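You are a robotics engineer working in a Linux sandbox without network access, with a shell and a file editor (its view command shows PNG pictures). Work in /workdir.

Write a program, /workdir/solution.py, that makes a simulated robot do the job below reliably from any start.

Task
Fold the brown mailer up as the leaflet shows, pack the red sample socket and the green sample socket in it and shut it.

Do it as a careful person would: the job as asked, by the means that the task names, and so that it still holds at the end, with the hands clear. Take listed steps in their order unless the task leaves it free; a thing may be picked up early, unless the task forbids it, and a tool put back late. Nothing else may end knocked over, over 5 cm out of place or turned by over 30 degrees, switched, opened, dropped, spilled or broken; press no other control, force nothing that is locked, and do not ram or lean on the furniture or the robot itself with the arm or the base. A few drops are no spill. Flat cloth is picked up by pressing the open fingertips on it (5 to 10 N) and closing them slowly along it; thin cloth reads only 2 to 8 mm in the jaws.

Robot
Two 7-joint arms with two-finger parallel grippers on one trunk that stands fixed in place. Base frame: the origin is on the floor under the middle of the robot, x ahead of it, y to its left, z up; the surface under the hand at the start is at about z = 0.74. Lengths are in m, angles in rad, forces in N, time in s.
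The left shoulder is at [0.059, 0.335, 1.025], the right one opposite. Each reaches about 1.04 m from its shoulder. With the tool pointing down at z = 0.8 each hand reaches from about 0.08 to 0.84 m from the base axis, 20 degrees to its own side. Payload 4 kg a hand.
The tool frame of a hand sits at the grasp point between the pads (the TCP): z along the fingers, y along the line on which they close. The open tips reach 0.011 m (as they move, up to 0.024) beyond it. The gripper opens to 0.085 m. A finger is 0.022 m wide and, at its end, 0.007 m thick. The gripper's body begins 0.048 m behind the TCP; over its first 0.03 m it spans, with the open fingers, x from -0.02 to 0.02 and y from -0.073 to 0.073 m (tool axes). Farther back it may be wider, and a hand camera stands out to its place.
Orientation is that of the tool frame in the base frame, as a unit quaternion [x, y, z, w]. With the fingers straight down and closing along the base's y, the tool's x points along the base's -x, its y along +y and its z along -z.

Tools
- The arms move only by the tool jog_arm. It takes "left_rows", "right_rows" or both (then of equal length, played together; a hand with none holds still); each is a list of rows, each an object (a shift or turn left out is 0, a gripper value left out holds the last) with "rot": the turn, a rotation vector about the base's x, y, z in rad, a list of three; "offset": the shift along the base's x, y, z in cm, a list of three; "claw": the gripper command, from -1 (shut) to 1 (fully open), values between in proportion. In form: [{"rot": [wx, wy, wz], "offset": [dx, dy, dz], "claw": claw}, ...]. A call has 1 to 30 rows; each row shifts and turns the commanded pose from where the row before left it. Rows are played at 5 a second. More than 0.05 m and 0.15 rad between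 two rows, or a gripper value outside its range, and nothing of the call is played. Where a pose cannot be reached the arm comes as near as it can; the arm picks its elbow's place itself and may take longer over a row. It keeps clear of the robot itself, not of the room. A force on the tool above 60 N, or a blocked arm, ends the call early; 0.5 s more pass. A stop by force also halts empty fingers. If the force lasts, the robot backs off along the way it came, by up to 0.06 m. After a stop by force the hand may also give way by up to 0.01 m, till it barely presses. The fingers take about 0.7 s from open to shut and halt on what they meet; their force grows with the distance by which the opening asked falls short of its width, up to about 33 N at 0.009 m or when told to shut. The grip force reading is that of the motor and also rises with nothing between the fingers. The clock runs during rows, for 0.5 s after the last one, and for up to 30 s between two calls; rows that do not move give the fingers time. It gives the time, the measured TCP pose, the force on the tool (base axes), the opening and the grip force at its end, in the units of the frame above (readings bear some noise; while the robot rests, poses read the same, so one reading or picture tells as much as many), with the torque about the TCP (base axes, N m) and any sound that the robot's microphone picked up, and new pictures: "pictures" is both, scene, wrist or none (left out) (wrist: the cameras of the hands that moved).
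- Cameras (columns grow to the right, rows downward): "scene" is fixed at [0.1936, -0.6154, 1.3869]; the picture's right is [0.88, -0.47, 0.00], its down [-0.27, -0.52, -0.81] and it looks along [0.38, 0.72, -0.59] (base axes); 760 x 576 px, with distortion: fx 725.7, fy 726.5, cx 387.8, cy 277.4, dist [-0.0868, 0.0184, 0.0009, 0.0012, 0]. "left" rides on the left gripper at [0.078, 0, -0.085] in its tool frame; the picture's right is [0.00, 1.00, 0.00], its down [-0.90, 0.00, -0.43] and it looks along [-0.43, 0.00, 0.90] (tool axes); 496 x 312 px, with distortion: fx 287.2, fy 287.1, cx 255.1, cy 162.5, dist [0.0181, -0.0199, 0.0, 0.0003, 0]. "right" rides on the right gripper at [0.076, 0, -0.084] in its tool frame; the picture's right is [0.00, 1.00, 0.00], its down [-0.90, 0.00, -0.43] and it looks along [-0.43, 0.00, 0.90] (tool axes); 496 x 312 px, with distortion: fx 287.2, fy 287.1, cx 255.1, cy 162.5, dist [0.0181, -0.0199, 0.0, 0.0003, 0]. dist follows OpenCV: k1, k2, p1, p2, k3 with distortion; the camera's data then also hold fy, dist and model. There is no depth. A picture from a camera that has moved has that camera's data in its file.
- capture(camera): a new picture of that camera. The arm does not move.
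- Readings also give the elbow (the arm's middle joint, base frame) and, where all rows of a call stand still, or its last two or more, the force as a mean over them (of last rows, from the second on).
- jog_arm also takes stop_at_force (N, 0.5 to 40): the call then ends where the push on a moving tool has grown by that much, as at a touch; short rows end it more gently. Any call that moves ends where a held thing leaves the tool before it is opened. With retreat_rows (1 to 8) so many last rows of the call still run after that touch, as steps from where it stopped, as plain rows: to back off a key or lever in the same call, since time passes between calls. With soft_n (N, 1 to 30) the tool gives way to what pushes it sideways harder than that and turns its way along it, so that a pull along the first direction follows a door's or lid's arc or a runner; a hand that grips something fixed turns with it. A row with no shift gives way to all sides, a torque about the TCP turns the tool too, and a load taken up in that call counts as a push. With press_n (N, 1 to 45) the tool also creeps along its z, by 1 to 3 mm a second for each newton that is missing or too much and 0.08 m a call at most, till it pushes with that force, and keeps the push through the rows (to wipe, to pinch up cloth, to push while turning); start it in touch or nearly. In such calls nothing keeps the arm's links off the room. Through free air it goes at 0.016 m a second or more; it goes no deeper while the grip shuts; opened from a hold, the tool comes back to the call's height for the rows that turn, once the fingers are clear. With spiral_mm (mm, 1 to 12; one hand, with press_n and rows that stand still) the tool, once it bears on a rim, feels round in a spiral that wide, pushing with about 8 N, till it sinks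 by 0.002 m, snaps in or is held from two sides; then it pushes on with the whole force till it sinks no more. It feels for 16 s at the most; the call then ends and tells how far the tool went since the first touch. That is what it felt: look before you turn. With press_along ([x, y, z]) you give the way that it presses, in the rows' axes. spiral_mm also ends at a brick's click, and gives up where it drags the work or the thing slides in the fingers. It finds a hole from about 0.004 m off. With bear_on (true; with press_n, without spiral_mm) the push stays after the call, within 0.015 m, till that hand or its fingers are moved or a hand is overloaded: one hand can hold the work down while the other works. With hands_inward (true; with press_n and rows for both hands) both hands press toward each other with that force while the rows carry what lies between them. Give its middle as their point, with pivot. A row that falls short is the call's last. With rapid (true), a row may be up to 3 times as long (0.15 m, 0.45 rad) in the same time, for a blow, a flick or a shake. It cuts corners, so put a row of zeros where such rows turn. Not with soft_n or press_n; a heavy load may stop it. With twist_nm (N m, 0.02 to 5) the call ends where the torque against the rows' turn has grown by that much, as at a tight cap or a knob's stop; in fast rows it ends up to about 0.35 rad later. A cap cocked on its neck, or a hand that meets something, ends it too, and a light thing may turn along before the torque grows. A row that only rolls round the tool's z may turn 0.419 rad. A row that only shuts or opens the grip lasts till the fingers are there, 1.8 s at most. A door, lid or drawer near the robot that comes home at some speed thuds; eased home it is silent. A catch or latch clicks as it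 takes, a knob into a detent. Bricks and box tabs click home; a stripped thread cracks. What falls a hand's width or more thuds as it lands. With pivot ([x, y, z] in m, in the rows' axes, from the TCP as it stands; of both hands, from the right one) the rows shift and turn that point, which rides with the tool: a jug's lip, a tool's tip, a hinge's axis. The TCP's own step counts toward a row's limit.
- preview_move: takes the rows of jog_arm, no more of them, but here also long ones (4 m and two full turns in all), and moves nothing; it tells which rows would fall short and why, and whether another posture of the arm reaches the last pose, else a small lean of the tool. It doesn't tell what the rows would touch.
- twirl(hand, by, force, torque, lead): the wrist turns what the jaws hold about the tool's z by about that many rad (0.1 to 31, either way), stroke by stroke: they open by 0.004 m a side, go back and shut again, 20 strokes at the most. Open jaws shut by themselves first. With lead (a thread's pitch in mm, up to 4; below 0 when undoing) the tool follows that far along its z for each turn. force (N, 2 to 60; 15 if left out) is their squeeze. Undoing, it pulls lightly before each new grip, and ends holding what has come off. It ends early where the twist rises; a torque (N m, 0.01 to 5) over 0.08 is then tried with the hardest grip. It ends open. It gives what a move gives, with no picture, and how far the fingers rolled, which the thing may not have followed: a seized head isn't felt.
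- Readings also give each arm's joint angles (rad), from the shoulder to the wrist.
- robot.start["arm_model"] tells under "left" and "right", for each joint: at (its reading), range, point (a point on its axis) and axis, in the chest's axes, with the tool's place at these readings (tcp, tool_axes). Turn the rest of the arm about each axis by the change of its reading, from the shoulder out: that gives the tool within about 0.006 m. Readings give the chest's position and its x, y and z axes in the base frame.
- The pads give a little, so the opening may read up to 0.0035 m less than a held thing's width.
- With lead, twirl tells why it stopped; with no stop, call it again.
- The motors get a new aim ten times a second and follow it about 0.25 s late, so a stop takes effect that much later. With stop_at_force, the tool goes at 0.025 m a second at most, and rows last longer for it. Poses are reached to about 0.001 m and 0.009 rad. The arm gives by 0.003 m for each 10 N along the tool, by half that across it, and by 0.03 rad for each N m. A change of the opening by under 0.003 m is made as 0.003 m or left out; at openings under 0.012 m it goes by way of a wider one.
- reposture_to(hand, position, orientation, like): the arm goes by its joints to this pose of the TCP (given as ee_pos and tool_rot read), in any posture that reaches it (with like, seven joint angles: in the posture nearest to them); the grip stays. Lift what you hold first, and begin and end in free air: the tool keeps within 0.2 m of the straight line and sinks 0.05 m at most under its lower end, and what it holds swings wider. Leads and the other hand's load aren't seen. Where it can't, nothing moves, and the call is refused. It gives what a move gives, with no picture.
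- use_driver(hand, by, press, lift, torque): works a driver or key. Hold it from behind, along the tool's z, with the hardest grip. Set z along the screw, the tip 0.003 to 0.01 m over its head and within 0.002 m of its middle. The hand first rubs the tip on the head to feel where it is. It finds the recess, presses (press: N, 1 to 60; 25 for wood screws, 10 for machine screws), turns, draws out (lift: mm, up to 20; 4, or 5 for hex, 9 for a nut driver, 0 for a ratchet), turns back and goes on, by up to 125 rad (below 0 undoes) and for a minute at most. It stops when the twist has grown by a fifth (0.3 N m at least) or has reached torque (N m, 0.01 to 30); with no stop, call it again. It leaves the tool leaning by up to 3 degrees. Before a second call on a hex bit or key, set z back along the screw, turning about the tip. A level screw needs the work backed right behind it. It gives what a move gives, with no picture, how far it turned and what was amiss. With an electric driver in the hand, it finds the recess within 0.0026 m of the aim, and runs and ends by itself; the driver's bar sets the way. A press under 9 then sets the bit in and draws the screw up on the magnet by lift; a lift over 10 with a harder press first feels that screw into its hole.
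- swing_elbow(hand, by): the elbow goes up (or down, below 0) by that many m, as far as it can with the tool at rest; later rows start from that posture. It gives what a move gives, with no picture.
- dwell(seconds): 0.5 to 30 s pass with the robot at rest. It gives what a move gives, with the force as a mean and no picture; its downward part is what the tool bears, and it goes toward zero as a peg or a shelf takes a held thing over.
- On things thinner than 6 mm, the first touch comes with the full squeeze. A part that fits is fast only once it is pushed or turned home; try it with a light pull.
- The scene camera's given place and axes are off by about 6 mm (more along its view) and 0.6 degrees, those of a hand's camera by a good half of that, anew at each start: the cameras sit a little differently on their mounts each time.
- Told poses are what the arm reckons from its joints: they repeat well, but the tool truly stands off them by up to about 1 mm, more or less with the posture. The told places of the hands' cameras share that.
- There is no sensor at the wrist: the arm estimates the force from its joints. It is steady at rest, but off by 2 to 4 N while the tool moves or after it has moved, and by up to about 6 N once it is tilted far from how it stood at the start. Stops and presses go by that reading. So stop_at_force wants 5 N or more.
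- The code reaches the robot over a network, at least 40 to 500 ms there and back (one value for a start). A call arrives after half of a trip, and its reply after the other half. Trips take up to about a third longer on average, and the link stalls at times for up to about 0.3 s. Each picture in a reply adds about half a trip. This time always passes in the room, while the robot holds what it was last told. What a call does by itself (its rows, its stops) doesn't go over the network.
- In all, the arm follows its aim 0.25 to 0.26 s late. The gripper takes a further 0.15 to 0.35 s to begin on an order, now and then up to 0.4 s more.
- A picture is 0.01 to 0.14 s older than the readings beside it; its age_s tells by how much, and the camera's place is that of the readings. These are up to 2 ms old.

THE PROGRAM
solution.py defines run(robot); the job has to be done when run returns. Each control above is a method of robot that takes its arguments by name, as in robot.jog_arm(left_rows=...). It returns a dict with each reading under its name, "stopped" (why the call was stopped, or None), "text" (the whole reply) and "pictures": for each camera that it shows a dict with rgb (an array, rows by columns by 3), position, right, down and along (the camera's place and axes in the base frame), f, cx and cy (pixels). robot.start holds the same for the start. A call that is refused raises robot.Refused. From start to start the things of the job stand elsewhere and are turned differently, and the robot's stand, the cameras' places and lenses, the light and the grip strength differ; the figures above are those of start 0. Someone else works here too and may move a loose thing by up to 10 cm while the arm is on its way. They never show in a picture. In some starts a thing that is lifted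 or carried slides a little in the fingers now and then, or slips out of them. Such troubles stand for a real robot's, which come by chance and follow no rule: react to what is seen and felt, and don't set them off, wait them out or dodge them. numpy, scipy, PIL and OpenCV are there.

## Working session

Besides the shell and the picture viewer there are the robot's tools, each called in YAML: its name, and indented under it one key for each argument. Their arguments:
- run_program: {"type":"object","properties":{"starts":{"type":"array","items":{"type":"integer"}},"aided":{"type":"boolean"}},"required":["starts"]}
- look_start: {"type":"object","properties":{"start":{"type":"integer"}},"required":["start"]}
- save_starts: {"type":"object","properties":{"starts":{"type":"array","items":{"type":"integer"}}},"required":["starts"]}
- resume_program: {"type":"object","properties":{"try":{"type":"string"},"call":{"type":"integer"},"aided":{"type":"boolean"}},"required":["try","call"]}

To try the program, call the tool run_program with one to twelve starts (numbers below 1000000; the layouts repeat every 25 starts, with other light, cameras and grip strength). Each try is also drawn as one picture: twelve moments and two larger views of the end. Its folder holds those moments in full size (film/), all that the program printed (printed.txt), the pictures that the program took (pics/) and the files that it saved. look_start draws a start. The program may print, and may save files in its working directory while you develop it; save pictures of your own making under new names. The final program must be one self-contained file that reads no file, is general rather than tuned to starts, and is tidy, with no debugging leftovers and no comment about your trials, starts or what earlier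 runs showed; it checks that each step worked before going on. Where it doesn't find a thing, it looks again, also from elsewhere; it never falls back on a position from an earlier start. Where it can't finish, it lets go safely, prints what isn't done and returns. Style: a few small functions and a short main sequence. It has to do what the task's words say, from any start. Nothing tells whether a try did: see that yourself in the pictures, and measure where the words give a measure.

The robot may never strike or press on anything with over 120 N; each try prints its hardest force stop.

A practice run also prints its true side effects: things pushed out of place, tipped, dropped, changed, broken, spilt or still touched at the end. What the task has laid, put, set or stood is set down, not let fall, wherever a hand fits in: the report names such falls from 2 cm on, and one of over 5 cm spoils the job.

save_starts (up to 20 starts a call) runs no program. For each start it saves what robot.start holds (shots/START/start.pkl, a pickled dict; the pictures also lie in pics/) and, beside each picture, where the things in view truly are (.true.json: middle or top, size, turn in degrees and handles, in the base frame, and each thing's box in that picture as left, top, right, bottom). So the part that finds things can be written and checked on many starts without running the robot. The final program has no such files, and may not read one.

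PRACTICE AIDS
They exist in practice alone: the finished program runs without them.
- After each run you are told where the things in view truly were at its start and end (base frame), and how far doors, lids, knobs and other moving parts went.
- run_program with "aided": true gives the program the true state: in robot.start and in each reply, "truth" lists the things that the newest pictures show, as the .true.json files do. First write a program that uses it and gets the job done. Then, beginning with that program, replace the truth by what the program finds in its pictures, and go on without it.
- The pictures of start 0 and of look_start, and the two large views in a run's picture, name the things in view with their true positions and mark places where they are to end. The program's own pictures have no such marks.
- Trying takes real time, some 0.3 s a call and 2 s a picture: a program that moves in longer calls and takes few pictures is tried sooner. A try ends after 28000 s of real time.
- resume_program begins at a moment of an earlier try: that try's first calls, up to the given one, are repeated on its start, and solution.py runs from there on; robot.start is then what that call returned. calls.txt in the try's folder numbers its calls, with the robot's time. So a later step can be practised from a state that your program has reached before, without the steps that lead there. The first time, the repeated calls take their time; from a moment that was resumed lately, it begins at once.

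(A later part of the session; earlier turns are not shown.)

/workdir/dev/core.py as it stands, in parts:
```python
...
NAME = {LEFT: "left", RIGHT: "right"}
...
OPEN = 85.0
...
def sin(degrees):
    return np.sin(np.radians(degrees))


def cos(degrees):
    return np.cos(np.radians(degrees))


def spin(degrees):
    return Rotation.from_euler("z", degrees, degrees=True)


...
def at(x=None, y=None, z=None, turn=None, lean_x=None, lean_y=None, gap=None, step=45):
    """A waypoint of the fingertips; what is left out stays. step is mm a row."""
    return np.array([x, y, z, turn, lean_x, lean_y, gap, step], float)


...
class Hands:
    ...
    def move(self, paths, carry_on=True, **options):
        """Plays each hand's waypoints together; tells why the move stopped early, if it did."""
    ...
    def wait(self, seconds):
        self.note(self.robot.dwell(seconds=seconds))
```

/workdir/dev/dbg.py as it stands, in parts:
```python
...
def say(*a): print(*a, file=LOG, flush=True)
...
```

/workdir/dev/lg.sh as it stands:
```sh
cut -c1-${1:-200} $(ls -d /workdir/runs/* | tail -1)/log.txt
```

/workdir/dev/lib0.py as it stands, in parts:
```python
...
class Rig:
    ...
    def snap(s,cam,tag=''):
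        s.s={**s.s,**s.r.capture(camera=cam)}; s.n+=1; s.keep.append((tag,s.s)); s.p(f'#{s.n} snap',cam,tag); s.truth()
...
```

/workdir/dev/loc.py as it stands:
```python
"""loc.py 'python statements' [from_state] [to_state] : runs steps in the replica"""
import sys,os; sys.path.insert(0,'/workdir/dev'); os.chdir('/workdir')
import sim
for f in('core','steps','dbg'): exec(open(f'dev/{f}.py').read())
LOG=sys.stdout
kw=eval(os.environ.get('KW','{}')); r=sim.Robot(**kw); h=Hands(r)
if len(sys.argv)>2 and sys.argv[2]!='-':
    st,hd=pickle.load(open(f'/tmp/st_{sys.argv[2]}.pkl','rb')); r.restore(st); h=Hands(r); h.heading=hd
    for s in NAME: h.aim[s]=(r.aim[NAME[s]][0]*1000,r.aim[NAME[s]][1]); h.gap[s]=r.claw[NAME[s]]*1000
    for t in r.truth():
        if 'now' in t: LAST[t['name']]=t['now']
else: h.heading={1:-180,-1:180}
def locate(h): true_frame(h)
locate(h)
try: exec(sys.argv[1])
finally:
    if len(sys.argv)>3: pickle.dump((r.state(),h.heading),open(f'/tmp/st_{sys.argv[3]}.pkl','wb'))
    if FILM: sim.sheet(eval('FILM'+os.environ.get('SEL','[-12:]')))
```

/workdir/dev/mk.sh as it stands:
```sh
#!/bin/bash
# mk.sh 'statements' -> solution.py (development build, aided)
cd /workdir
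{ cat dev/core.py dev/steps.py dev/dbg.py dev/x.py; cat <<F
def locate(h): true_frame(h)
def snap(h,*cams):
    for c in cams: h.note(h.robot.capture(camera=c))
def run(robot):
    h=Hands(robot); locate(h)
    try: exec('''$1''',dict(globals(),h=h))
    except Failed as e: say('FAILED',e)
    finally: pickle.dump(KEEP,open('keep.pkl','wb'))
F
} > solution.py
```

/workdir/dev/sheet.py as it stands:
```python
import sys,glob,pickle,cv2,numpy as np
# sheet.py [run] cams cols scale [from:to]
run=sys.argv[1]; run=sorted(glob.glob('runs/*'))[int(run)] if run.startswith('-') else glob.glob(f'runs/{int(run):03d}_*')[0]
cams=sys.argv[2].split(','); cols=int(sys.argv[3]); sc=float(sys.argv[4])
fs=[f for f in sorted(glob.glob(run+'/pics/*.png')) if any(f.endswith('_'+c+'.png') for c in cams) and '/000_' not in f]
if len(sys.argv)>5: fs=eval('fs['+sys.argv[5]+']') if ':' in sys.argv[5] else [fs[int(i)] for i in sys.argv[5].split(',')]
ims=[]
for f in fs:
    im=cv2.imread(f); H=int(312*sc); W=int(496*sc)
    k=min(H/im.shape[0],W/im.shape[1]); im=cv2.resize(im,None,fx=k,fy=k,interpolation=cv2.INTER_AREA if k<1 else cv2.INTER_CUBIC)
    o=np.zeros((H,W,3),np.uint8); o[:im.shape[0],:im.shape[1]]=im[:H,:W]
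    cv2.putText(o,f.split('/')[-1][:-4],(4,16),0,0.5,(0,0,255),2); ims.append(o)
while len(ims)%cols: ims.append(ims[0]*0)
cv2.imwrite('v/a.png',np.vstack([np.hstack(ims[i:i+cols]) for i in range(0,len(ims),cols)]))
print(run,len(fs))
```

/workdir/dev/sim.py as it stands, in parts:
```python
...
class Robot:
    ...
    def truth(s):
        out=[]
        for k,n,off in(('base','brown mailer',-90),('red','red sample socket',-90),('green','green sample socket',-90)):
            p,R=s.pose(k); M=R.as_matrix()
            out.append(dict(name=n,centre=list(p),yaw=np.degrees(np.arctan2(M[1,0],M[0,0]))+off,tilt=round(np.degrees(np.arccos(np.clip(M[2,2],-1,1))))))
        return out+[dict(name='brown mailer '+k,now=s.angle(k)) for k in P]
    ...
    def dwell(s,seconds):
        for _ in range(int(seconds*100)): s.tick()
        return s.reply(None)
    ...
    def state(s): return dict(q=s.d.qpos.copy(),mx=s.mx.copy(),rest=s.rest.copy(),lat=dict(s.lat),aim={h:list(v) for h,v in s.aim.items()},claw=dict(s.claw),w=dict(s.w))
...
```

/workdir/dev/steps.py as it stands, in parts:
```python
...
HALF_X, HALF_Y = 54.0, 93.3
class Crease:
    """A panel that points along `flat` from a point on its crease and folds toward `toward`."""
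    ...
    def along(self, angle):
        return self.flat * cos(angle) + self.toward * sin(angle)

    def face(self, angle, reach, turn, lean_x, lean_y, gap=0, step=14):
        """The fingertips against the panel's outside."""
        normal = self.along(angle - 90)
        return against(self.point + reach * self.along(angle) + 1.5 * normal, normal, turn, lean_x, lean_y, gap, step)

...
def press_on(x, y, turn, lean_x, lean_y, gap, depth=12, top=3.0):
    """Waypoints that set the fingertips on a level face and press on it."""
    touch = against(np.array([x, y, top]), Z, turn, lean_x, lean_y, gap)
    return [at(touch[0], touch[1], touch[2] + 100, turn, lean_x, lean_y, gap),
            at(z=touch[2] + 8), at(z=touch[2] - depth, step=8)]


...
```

View /workdir/v/a.png

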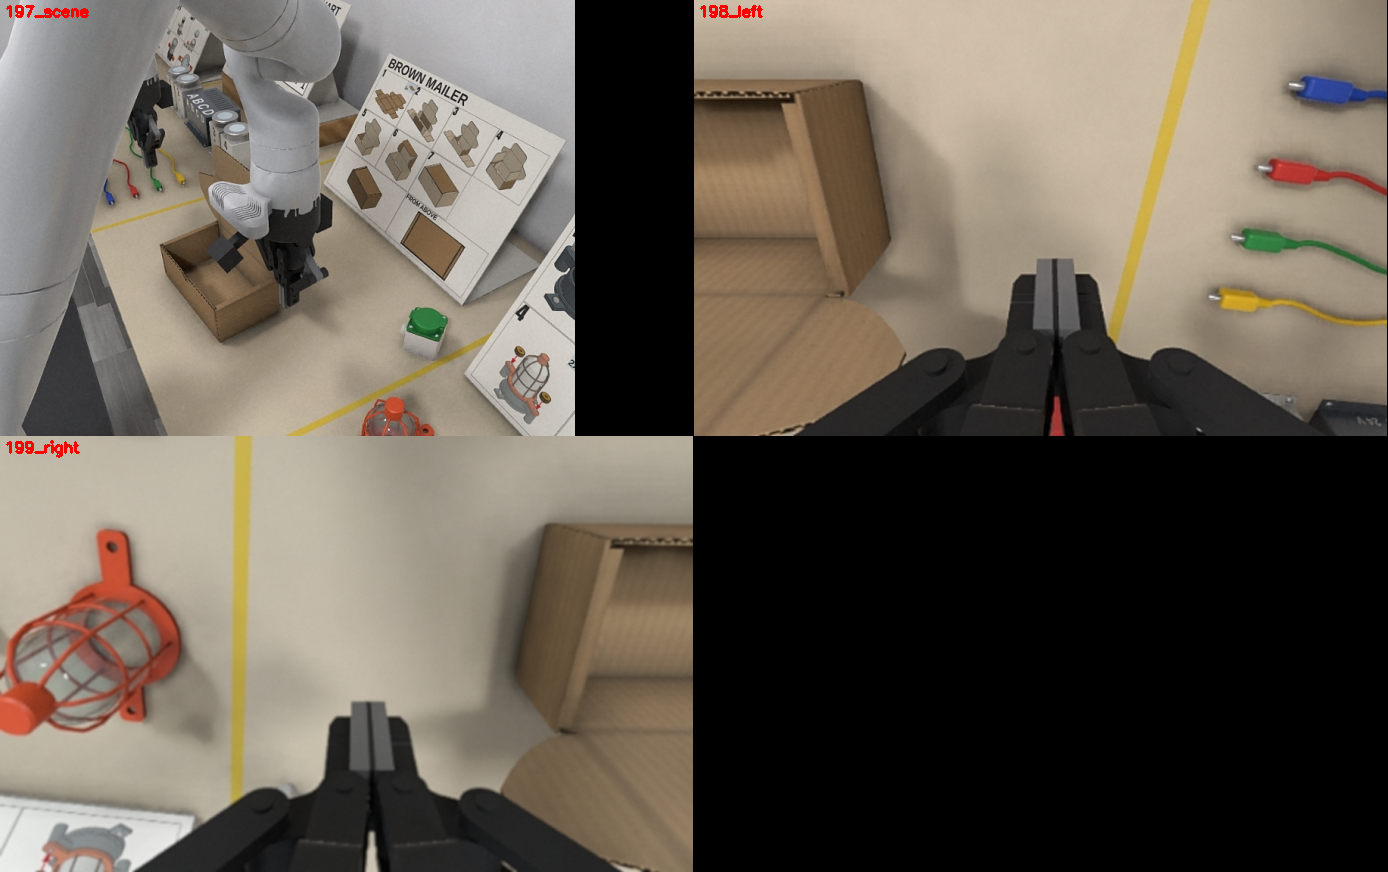

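```bash
cd /workdir
tail -3 runs/028_start0/calls.txt; cat > dev/x.py <<'E'
def true_socket(h, colour):
    t = truth(h, colour + ' sample socket')
    p = spin(-h.yaw).apply(np.array(t['centre']) * 1000 - h.origin)
    return p[0], p[1], t['yaw'] + 90 - h.yaw
def pack(h, colour):
    x, y, direction = true_socket(h, colour)
    side = 1 if y > 0 else -1
    turn = (side * direction + 190) % 180 - 190
    h.move({side: [at(-5, 210, 150), at(x, abs(y), 150, turn, 8 * cos(turn), 8 * sin(turn), 80)]})
    snap(h, NAME[side])
    h.move({side: [at(z=70), at(z=31, step=15)]})
    h.move({side: [at(gap=45), at(gap=0), at(), at()]})
    h.gap[side] = 0
    snap(h, NAME[side])
    h.move({side: [at(z=45, step=10), at(z=125, step=30)]})
    snap(h, NAME[side])
    h.move({side: [at(-5, 210, 125, -180, -8, 0, step=30), at(2, 38, step=30)]})
    snap(h, NAME[side], 'scene')
    h.move({side: [at(z=46, step=20)]})
    say(h.move({side: [at(z=32, step=5)]}, stop_at_force=8))
    h.move({side: [at(gap=60), at()]})
    snap(h, NAME[side])
    h.move({side: [at(z=100, step=20), at(-5, 210, 150, lean_x=0)]})
    snap(h, NAME[side], 'scene')
    say(true_socket(h, colour))
def slide(h, side, x, y, yaw):
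    h.move({side: [at(-5, 90, 110, -180, 0, 0, 30), at(z=60, step=20), at(gap=0), at(), at()]})
    h.origin[:2] = x, y; h.yaw = yaw
    h.move({side: [at(-5, 90, 60, -180, 0, 0, step=12)]})
    h.move({side: [at(gap=30), at(), at(z=110), at(-5, 210, 150)]})
E
dev/mk.sh 'snap(h,"scene"); locate(h); h.heading={1:-180,-1:180}; h.move({1:[at(20,230,260)],-1:[at(20,230,260)]}); snap(h,"left","right","scene"); pack(h,"green"); locate(h);  h.move({1:[at(60,230,260)]}); snap(h,"left"); pack(h,"red"); snap(h,"scene"); locate(h); slide(h,1,460,20,-10); h.move({-1:[at(-5,210,150)]}); snap(h,"scene","left","right")'
```

```text
157 337.5 s capture
158 337.6 s capture
159 337.7 s capture
```

resume_program:
  try: "028_start0"
  call: 156
  aided: true

```text
start 0: the program ran to its end; ended at 390 s after 49 calls; force stops 0; side effects: none; picture: runs/029_start0/film.png
truly, at the start (base frame, m): brown mailer middle [0.39, 0.028, 0.741], turned -89.0 degrees; red sample socket middle [0.523, 0.255, 0.768], turned -69.0 degrees; brown mailer inside top [0.394, 0.028, 0.743], turned -89.0 degrees; green sample socket middle [0.615, -0.22, 0.768], turned -145.0 degrees; socket lid middle [0.526, 0.257, 0.794], turned to -0.0 degrees (shut 0.0, open 115.0); brown mailer left back ear middle [0.475, 0.143, 0.741], turned to 0.0 degrees (shut 90.0, open 0.0); brown mailer left inner wall middle [0.387, 0.231, 0.741], turned to 0.0 degrees (shut 90.0, open 0.0); brown mailer left wall top middle [0.387, 0.193, 0.741], turned to 0.0 degrees (shut 90.0, open 0.0); brown mailer left lid wing middle [0.564, 0.138, 0.741], turned to 0.0 degrees (shut 90.0, open 0.0); brown mailer left outer wall middle [0.388, 0.156, 0.741], turned to -0.0 degrees (shut 90.0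, open 0.0); yellow plug middle [0.444, 0.392, 0.746], turned 90.0 degrees; brown mailer right wall top middle [0.393, -0.138, 0.741], turned to 0.0 degrees (shut 90.0, open 0.0); brown mailer right inner wall middle [0.393, -0.175, 0.741], turned to 0.0 degrees (shut 90.0, open 0.0); brown mailer right outer wall middle [0.392, -0.1, 0.741], turned to -0.0 degrees (shut 90.0, open 0.0); brown mailer right back ear middle [0.479, -0.085, 0.741], turned to 0.0 degrees (shut 90.0, open 0.0); green plug middle [0.392, 0.392, 0.746], turned 90.0 degrees
truly, at the end (base frame, m): brown mailer middle [0.46, 0.02, 0.741], turned -100.0 degrees; red sample socket middle [0.47, 0.058, 0.771], turned -100.0 degrees; brown mailer inside top [0.464, 0.019, 0.743], turned -100.0 degrees; green sample socket middle [0.674, -0.242, 0.768], turned -143.0 degrees; brown mailer right lid wing middle [0.495, -0.095, 0.863], turned to -1.2 degrees (shut 90.0, open 0.0); brown mailer left lid wing middle [0.532, 0.117, 0.863], turned to 0.3 degrees (shut 90.0, open 0.0); brown mailer right wall top middle [0.444, -0.069, 0.811], turned to 81.8 degrees (shut 90.0, open 0.0); brown mailer left wall top middle [0.476, 0.109, 0.811], turned to 86.0 degrees (shut 90.0, open 0.0); brown mailer right outer wall middle [0.444, -0.072, 0.776], turned to 89.6 degrees (shut 90.0, open 0.0); brown mailer left outer wall middle [0.476, 0.112, 0.776], turned to 89.6 degrees (shut 90.0, open 0.0); brown mailer right inner wall middle [0.445, -0.065, 0.778], turned to 97.6 degrees (shut 90.0, open 0.0); brown mailer left inner wall middle [0.475, 0.106, 0.777], turned to 94.3 degrees (shut 90.0, open 0.0); brown mailer left front ear middle [0.446, 0.114, 0.775], turned to 89.5 degrees (shut 90.0,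 open 0.0); brown mailer left back ear middle [0.506, 0.104, 0.775], turned to 89.5 degrees (shut 90.0, open 0.0); socket lid middle [0.474, 0.058, 0.797], turned to -0.0 degrees (shut 0.0, open 115.0); caged glass middle [0.463, -0.345, 0.794], turned 0.0 degrees
truly, parts that move: socket lid turns from 0 (shut) to 115 (open) degrees: -0 at the start, -0 to -0 on the way, -0 at the end; brown mailer left back ear turns from 90 (shut) to 0 (open) degrees: 0 at the start, 0 to 90.9 on the way, 89.5 at the end; brown mailer left inner wall turns from 90 (shut) to 0 (open) degrees: 0 at the start, 0 to 103.9 on the way, 94.3 at the end; brown mailer left wall top turns from 90 (shut) to 0 (open) degrees: 0 at the start, 0 to 86.3 on the way, 86 at the end; brown mailer left lid wing turns from 90 (shut) to 0 (open) degrees: 0 at the start, 0 to 0.3 on the way, 0.3 at the end; brown mailer left outer wall turns from 90 (shut) to 0 (open) degrees: -0 at the start, -0 to 90.4 on the way, 89.6 at the end; brown mailer right wall top turns from 90 (shut) to 0 (open) degrees: 0 at the start, 0 to 82.6 on the way, 81.8 at the end; brown mailer right inner wall turns from 90 (shut) to 0 (open) degrees: 0 at the start, 0 to 101.5 on the way, 97.6 at the end
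```

```bash
cd /workdir && dev/lg.sh 200; python dev/sheet.py -1 scene,left,right 4 0.8 -22:; ls runs/029_start0/pics | tail -25 | tr '\n' ' '
```

```text
#2 le> t=339 l(20,230,260) F(0,-1,0) j76,128 r(21,230,259) F(0,-0,0) j74,151 M(0,0,1|0,0) Linner=93 Louter=90 Lwalltop=86 Rbe=90 Rinner=98 Router=90 Rwalltop=82 
#6  t=342 r(189,275,149) F(2,-1,1) j65,93 M(0,0,1|0,0) Lbe=90 
#8  t=344 r(189,275,30) F(1,-1,1) j49,89 M(0,0,1|0,0) 
#9  t=346 r(189,275,30) F(1,-0,1) j50,89 M(0,0,1|0,0) 
#11  t=348 r(189,274,125) F(1,-1,-0) j62,93 M(0,0,1|0,0) 
#13  t=352 r(3,37,124) F(2,1,1) j51,111 M(0,0,1|0,0) back=89 front=89 
#16  t=353 r(2,38,45) F(1,-1,-0) j39,103 M(0,0,1|0,0) Rfe=90 
#17  t=354 r(2,38,31) F(1,-0,-0) j37,102 M(0,0,1|0,0) 
None
#18  t=356 r(3,37,32) F(0,-0,2) j37,101 M(0,0,1|0,0) 
#20  t=359 r(-5,209,150) F(1,-0,1) j54,140 M(0,0,1|0,0) 
(np.float64(243.93774046530842), np.float64(-304.91700309539937), -61.0)
#23 le> t=360 l(61,231,260) F(-1,-1,0) j79,129 M(0,0,1|0,0) 
#25  t=362 l(164,209,151) F(-1,-2,1) j60,107 M(0,0,1|0,0) 
#27  t=364 l(163,209,31) F(0,-1,1) j45,95 M(0,0,1|0,0) 
#28  t=366 l(163,210,34) F(0,-0,1) j46,96 o50.0 M(0,0,1|0,0) 
#30  t=368 l(163,209,127) F(-2,0,0) j58,106 o50.0 M(0,0,1|0,0) 
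#32  t=372 l(1,38,127) F(-1,1,0) j57,85 o50.0 M(0,0,1|0,0) 
#35  t=374 l(2,39,50) F(-1,-1,-1) j47,75 o50.0 M(0,0,1|0,0) Lfe=90 
#36  t=375 l(2,39,35) F(0,1,-1) j45,73 o50.0 M(0,0,1|0,0) 
None
#37  t=377 l(2,39,33) F(0,-2,1) j45,73 M(-1,1,2|0,0) 
#39  t=379 l(-5,211,150) F(-0,-0,-0) j56,113 M(-1,1,1|0,0) 
(np.float64(1.6058517634363363), np.float64(40.16741515350307), 0.0)
#43  t=383 l(-5,90,60) F(-1,-0,1) j49,91 o9.7 M(0,0,2|0,0) 
#44  t=385 l(-6,91,60) F(-1,0,0) j61,118 o9.7 M(-1,1,1|0,0) 
#45  t=389 l(-6,210,149) F(-1,-1,-0) j70,137 M(0,0,1|0,0) 
#46 le> t=390 r(-5,209,149) F(-0,1,-0) j55,140 M(0,0,1|0,0) 
runs/029_start0 22
223_left.png 225_left.json 225_left.png 228_left.json 228_left.png 230_left.json 230_left.png 232_left.json 232_left.png 233_scene.json 233_scene.png 237_left.json 237_left.png 239_left.json 239_left.png 240_scene.json 240_scene.png 241_scene.json 241_scene.png 246_scene.json 246_scene.png 247_left.json 247_left.png 248_right.json 248_right.png 
```

View /workdir/v/a.png

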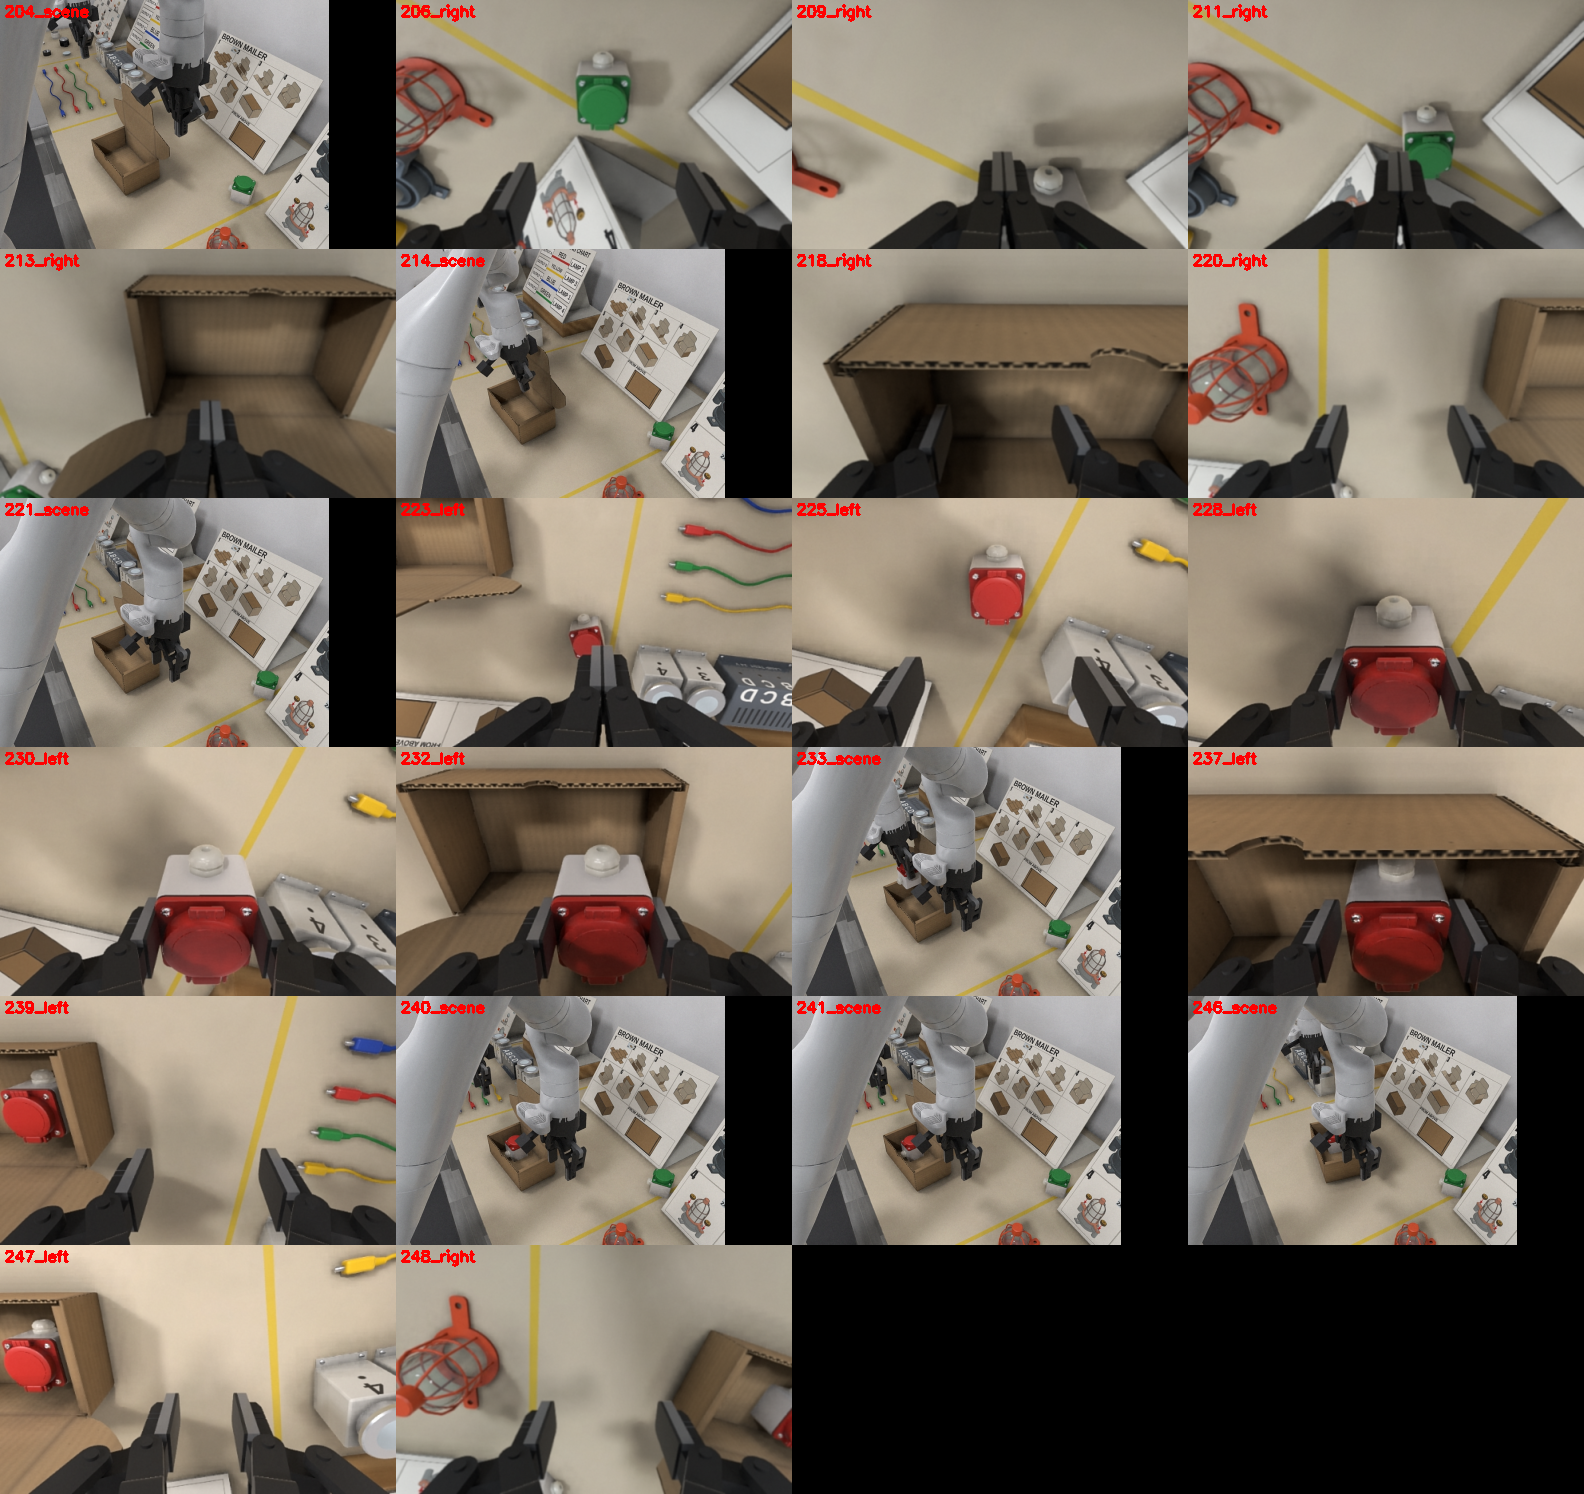

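```bash
cd /workdir
cat > dev/mkformed.py <<'E'
import sys,pickle; sys.path.insert(0,'/workdir/dev')
import sim,numpy as np
A={'front wall':(89,140),'back wall':(89,149)}
for n in('left','right'):
    A.update({n+' front ear':(89.5,146),n+' back ear':(89.5,146),n+' outer wall':(90,92),n+' wall top':(90,98),n+' inner wall':(90,110)})
r=sim.Robot(c=(.46,.0),socks=((2,36,180),(2,-36,0)),angles=A,msock=.06)
r.lat={'left':1,'right':1}
r.dwell(1); print([(t['name'][13:],round(t['now'])) for t in r.truth() if 'now' in t])
pickle.dump((r.state(),{1:-180,-1:180}),open('/tmp/st_box.pkl','wb'))
E
python dev/mkformed.py
cat >> dev/steps.py <<'E'


# ---------------------------------------------------------------- shutting

LID = Crease((HALF_X, 0, 70.5), Z, -X)


def hold_box(hands, side):
    """Presses on the top of a side wall, leaning out of the lid's way."""
    hands.move({side: [at(-22, 210, 150, -90, 0, 45, 46)] + press_on(-22, 92, -90, 0, 45, 46, 11, top=72)})


def let_box_go(hands, side):
    hands.move({side: [at(z=90, step=10), at(y=210, z=150)]})


def fold_flap(hands, side):
    flap = Crease((55.5, 0, 175.5), Z, -X)

    def grip(angle, y, gap, step=12):
        x, _, z = flap.point + 29 * flap.along(angle)
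        return at(x, y, z, -90 - angle, 0, 90, gap, step)

    hands.move({side: [at(20, 200, 205), grip(0, 150, 30, 40), grip(0, 52, 30, 25)]})
    hands.move({side: [at(gap=0), at(), at()]})
    hands.move({side: [grip(a, 52, 0) for a in np.linspace(0, 96, 13)]})
    hands.move({side: [grip(a, 52, 0) for a in np.linspace(96, 48, 7)] + [at(gap=30), at(), at(y=170)]})


def fold_wing(hands, side):
    wing = Crease((55, 82, 128), Y, -X)

    def tip(x, y, gap, step=14):
        """The front finger's gripping edge at x, y."""
        return at(x + gap / 2, y, 128, -90, 0, 68, gap, step)

    hands.move({side: [tip(75, 170, 70, 40), tip(75, 122, 70, 30)]})
    hands.move({side: [tip(60, 120, 70), tip(40, 110, 70), tip(24, 92, 70), tip(20, 74, 70), tip(20, 60, 60), tip(26, 48, 40)]})
    hands.move({side: [tip(40, 46, 18), tip(46, 46, 10)]})
    hands.wait(1)
    hands.move({side: [tip(30, 46, 40), tip(15, 60, 60), tip(10, 100, 70), at(y=170)]})


def lid_fork(elevation, bend, reach=40, step=10):
    """One fingertip on the flap and one on the lid, with the lid so far open and the flap so far bent."""
    flap = Crease(LID.point + 105 * LID.along(90 - elevation), Z, -X)
    angle = 90 - elevation + bend
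    x, _, z = flap.point + reach * flap.along(angle) + 1.5 * flap.along(angle - 90)
    gap = min(HALF_X + (1.5 - (z - 70.5) * cos(elevation)) / sin(elevation) - x, OPEN)
    return at(x + gap / 2, 25, z, -90, 0, 0, gap, step)


def lower_lid(hands, side):
    def push(angle):
        return LID.face(angle, 88, -90, 0, 0) + np.r_[0, 25, np.zeros(6)]
    hands.move({side: [at(90, 170, 260, -90, 0, 0, 0), at(y=25), at(z=165)]})
    hands.move({side: [push(a) for a in np.linspace(0, 76, 8)]})
    hands.move({side: [push(a) for a in np.linspace(60, 20, 4)] + [at(z=200)]})


def tuck_lid(hands, side):
    hands.move({side: [at(-26, 25, 200, -90, 0, 0, 56)]})
    for e, b in ((48, 70), (44, 90), (40, 106), (37, 116), (33, 116)):
        hands.move({side: [lid_fork(e, b)]})
    hands.move({side: [lid_fork(27, 112, 33)]})
    hands.move({side: [at(-76, z=80, gap=OPEN, step=10), at(z=62, step=5)]})
    hands.wait(6)
    hands.move({side: [at(z=80, step=6), at(z=140)]})
E
KW='dict(msock=.06)' python dev/loc.py "VIEW[0]=(140,20,.9,(0,0,.12)); hold_box(h,-1); fold_flap(h,1); fold_wing(h,1); let_box_go(h,-1); hold_box(h,1); fold_wing(h,-1)" box w | cut -c1-230
```

```text
[('front wall', 84), ('back wall', 88), ('lid', 0), ('tuck flap', 0), ('left front ear', 90), ('left back ear', 90), ('left lid wing', 0), ('left outer wall', 90), ('left wall top', 90), ('left inner wall', 90), ('right front ear', 90), ('right back ear', 90), ('right lid wing', 0), ('right outer wall', 90), ('right wall top', 90), ('right inner wall', 90)]
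#1 box t=6 r(-22,83,80) F(-0,5,25) M(-1,0,1|-0,0)  
#2 flap t=12 l(55,52,205) F(0,0,0) M(-1,0,1|-0,0)  
#3 flap t=14 l(56,52,205) F(0,1,0) o3.0 M(-1,0,1|-0,0)  
#4 flap t=17 l(26,52,173) F(-1,0,0) o2.9 M(-1,1,1|-0,0) lid=3 flap=95  R.coupler~Rlidwing:7 L.palm~Llidwing:5 L.link~Llidwing:7 L.driver~Llidwing:3 L.coupler~Llidwing:3
#5 flap t=20 l(34,170,195) F(0,0,0) M(-1,1,1|-0,0) lid=0 flap=50  L.palm~Llidwing:5 L.link~Llidwing:7 L.driver~Llidwing:3 L.coupler~Llidwing:3
#6 wing t=23 l(110,122,128) F(0,0,0) M(-1,1,1|-0,0)  
#7 wing t=26 l(46,49,128) F(-1,3,-0) M(-2,1,3|1,1) Lwing=140  L.aplate>Llidwing:7N R.acoupler>Rlidwing:2N R.driver~Rlidwing:2 L.knuckle~Llidwing:7 L.link~lid:7 L.knuckle~lid:7
#8 wing t=27 l(51,47,128) F(-0,1,-1) M(-2,1,2|1,0) Lwing=169  L.link~lid:2 L.link~Llidwing:3 L.knuckle~lid:2 L.knuckle~Llidwing:2
#9 wait t=28 M(-2,1,2|1,0)  L.link~lid:2 L.link~Llidwing:3 L.knuckle~lid:2 L.knuckle~Llidwing:2
#10 wing t=30 l(45,170,128) F(0,0,0) M(-2,1,1|1,0) back=86 Lwing=96  L.link~lid:0 L.link~Llidwing:2 L.knuckle~lid:2 L.knuckle~Llidwing:2
#11 ox_go t=32 r(-22,210,150) F(0,-0,0) M(-2,1,1|1,0) back=88  
#12 box t=35 l(-20,83,80) F(-10,6,21) M(-2,0,1|-0,0)  
#13 wing t=37 r(110,122,128) F(0,-0,0) M(-1,-0,1|-1,0)  
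#14 wing t=40 r(46,49,128) F(-0,3,-0) M(2,-1,3|-0,1) back=90 Lwing=98 Rwing=139  R.bplate>Rlidwing:7N R.knuckle~Rlidwing:4
#15 wing t=41 r(51,47,127) F(0,2,-1) M(2,-1,2|-0,1) Rwing=169  L.bplate>Llidwing:0N R.link~lid:3 R.link~Rlidwing:3 R.knuckle~lid:2 R.knuckle~Rlidwing:3
#16 wait t=42 M(2,-1,2|-0,1)  R.link~lid:3 R.knuckle~lid:2 R.knuckle~Rlidwing:2 R.link~Rlidwing:3
#17 wing t=44 r(45,170,128) F(0,-0,0) M(3,-1,1|0,0) back=83 Lwing=96 Rwing=95  L.bplate>Llidwing:1N R.link~lid:1 R.link~Rlidwing:3 R.knuckle~lid:2 R.knuckle~Rlidwing:3
```

```bash
cd /workdir && python - <<'E'
s=open('dev/steps.py').read()
s=s.replace("""    hands.move({side: [at(-22, 210, 150, -90, 0, 45, 46)] + press_on(-22, 92, -90, 0, 45, 46, 11, top=72)})""",
"""    hands.move({side: [at(-30, 210, 150), at(turn=90, lean_x=0, lean_y=30, gap=30), at(y=93), at(z=82), at(z=63, step=7)]})""")
open('dev/steps.py','w').write(s)
E
KW='dict(msock=.06)' python dev/loc.py "VIEW[0]=(140,20,.9,(0,0,.12)); hold_box(h,-1); fold_flap(h,1); fold_wing(h,1); let_box_go(h,-1); hold_box(h,1); fold_wing(h,-1)" box w | cut -c1-130;  KW='dict(msock=.06)' python dev/loc.py "VIEW[0]=(-110,15,.7,(0,0,.12)); lower_lid(h,-1); tuck_lid(h,-1); let_box_go(h,1)" w | cut -c1-230
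```

```text
#2 box t=11 r(-30,93,72) F(-0,4,24) M(-2,0,1|-0,0)  
#3 flap t=18 l(55,52,205) F(0,0,0) M(-2,1,1|-0,0)  
#4 flap t=19 l(55,52,204) F(-0,1,0) o2.9 M(-2,1,1|-0,0)  
#5 flap t=22 l(26,52,173) F(-1,1,-0) o2.9 M(-2,1,1|-0,0) lid=2 flap=95  L.link~Llidwing:7 L.driver~Llidwing:3 L.coupler~Llidwing:2
#6 flap t=25 l(34,170,195) F(0,0,0) M(-2,2,1|-0,0) lid=0 flap=50  L.palm~Llidwing:5 L.link~Llidwing:7 L.driver~Llidwing:3 L.couple
#7 wing t=28 l(110,122,128) F(0,0,0) M(-2,2,1|-0,0)  
#8 wing t=31 l(46,48,128) F(1,1,0) M(-32,15,1|17,0) back=91 Lwing=4 lid=3  L.aplate>Llidwing:9N L.aknuckle>Llidwing:11N L.aknuckle
#9 wing t=32 l(51,46,128) F(0,0,0) M(-32,16,1|17,0) lid=0  L.acoupler>lid:0N L.acoupler>Llidwing:0N L.knuckle~lid:4 L.driver~Llidw
#10 wait t=33 M(-32,16,1|17,0)  L.driver~lid:6 L.driver~Llidwing:2 L.coupler~lid:2 L.coupler~tuckflap:5 L.coupler~Llidwing:1
#11 wing t=35 l(45,170,128) F(0,0,0) M(-37,17,1|20,0)  L.acoupler>lid:0N L.aknuckle>lid:2N L.driver~lid:7 L.coupler~tuckflap:3 L.c
#12 ox_go t=37 r(-30,210,150) F(0,-0,0) M(-37,17,1|20,0) back=89  
#14 box t=45 l(-31,93,100) F(0,1,1) M(-47,13,1|21,0) back=91 force 60 N L.palm>Llidwing:58N L.blink>Llidwing:1N L.link~tuckflap:2 
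#15 wing t=51 r(110,122,128) F(0,-0,0) M(-47,13,1|21,0)  L.palm>Llidwing:2N L.blink>Llidwing:1N L.palm~lid:0 L.palm~tuckflap:5 L.l
#16 wing t=54 r(46,48,128) F(0,-0,0) M(-48,13,1|21,0)  L.palm>Llidwing:2N L.blink>Llidwing:1N L.palm~lid:0 L.palm~tuckflap:5 L.lin
#17 wing t=55 r(49,46,128) F(-2,-1,-0) M(-48,5,1|25,0) back=85 Lwing=2 Rwing=15  L.palm>Llidwing:1N L.blink>Llidwing:1N L.palm>lid
#18 wait t=56 M(-48,5,1|25,0)  L.blink>Llidwing:1N R.alink>Rlidwing:3N L.palm~lid:0 L.palm~tuckflap:5 L.palm~Llidwing:0 L.link~lid
#19 wing t=59 r(45,170,128) F(0,-0,0) M(-51,6,1|24,0) Rwing=2  R.alink>Rlidwing:1N L.palm~lid:-0 L.palm~tuckflap:5 L.palm~Llidwing
#1 _lid t=5 r(90,25,165) F(0,-0,0) M(-0,-0,1|-0,0)  L.palm~lid:-0 L.palm~tuckflap:5 L.palm~Llidwing:0 L.link~lid:3 L.link~tuckflap:6 L.link~Llidwing:-0 L.knuckle~lid:6 L~R:22 box/cam
#2 _lid t=9 r(-26,25,93) F(0,1,0) M(-63,39,3|-57,1) back=91 lid=12  L.blink>Llidwing:22N R.bplate>lid:20N R.bknuckle>tuckflap:17N R.bcoupler>lid:18N L.palm~lid:-0 L.palm~tuckflap:5 L.palm~Llidwing:0 L.link~lid:3 L.link~tuckflap:6 
#3 _lid t=11 r(32,25,200) F(0,-0,0) M(-64,42,1|-56,0) lid=7  R.bcoupler>lid:1N L.link~Llidwing:4 L.knuckle~Llidwing:3 R.cam~tuckflap:5 R.driver~lid:1 R.driver~tuckflap:2 R.coupler~tuckflap:0 L~R:21 box/cam
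#4 lid t=12 r(-26,25,200) F(0,-0,0) M(-64,43,1|-56,0)  L.link~Llidwing:4 L.knuckle~Llidwing:3
#5 lid t=14 r(-28,25,135) F(0,0,2) M(-64,43,1|-56,0)  R.bknuckle>tuckflap:3N L.link~Llidwing:4 L.knuckle~Llidwing:3 R.link~lid:6 R.link~tuckflap:6 R.knuckle~lid:1 R.coupler~tuckflap:4
#6 lid t=15 r(-20,25,116) F(0,1,-0) M(-66,46,1|-58,0) lid=10  R.bknuckle>lid:21N R.bplate>lid:7N R.bcoupler>lid:1N L.link~Llidwing:3 L.knuckle~Llidwing:4 R.link~lid:6 R.link~tuckflap:5 R.knuckle~tuckflap:0 R.coupler~tuckflap:1
#7 lid t=16 r(-13,25,102) F(0,0,0) M(-67,47,1|-58,0)  R.bcoupler>lid:1N L.link~Llidwing:6 L.knuckle~Llidwing:5 R.knuckle~lid:4 R.coupler~tuckflap:2 R.cam~tuckflap:7
#8 lid t=17 r(-7,25,95) F(0,-0,0) M(-67,47,1|-58,0) lid=7  L.link~Llidwing:5 L.knuckle~Llidwing:5 R.cam~tuckflap:0 R.knuckle~lid:4 R.coupler~lid:-0 R.coupler~tuckflap:4 L~R:30 box/cam
#9 lid t=18 r(-5,25,88) F(-0,0,1) M(-67,47,1|-58,0) flap=55  R.bcoupler>lid:1N R.cam>tuckflap:1N L.link~Llidwing:6 L.knuckle~Llidwing:5 R.knuckle~lid:4 R.coupler~tuckflap:5 L~R:28 box/cam
#10 lid t=18 r(-8,25,86) F(0,-0,1) M(-67,47,1|-58,0) lid=10  R.cam>tuckflap:1N L.link~Llidwing:5 L.knuckle~Llidwing:6 R.knuckle~lid:4 R.coupler~lid:-0 R.coupler~tuckflap:7 L~R:28 box/kcam
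#11 lid t=21 r(-75,25,74) F(3,0,36) M(-92,54,1|-69,0) lid=16 flap=71  R.bcoupler>lid:2N R.cam>tuckflap:17N R.bplate>lid:13N L.knuckle~Llidwing:3 L.link~Llidwing:-0 R.knuckle~lid:2 L~R:28 R.link~lid:5 R.cam~lid:1 R.coupler~Rlidwing
#12 wait t=27 M(-92,54,1|-69,0) lid=19 flap=68  R.bplate>lid:13N R.cam>tuckflap:25N L.link~Llidwing:-0 L.knuckle~Llidwing:0 R.cam~lid:1 R.link~lid:6 R.knuckle~lid:3 R.coupler~lid:1 R.coupler~Rlidwing:7
#13 lid t=29 r(-76,25,140) F(0,-0,0) M(-93,55,1|-70,0) lid=8 flap=50  R.cam>tuckflap:14N L.link~Llidwing:0 L.knuckle~Llidwing:-0 R.cam~lid:1 R.link~lid:5 R.knuckle~lid:3 R.coupler~lid:0 R.coupler~Rlidwing:7 R.coupler~tuckflap:1 R.
#14 ox_go t=30 l(53,210,150) F(0,0,0) M(-93,55,1|-70,0)  R.link~lid:6 R.link~tuckflap:6 R.knuckle~lid:5 R.knuckle~tuckflap:4
```

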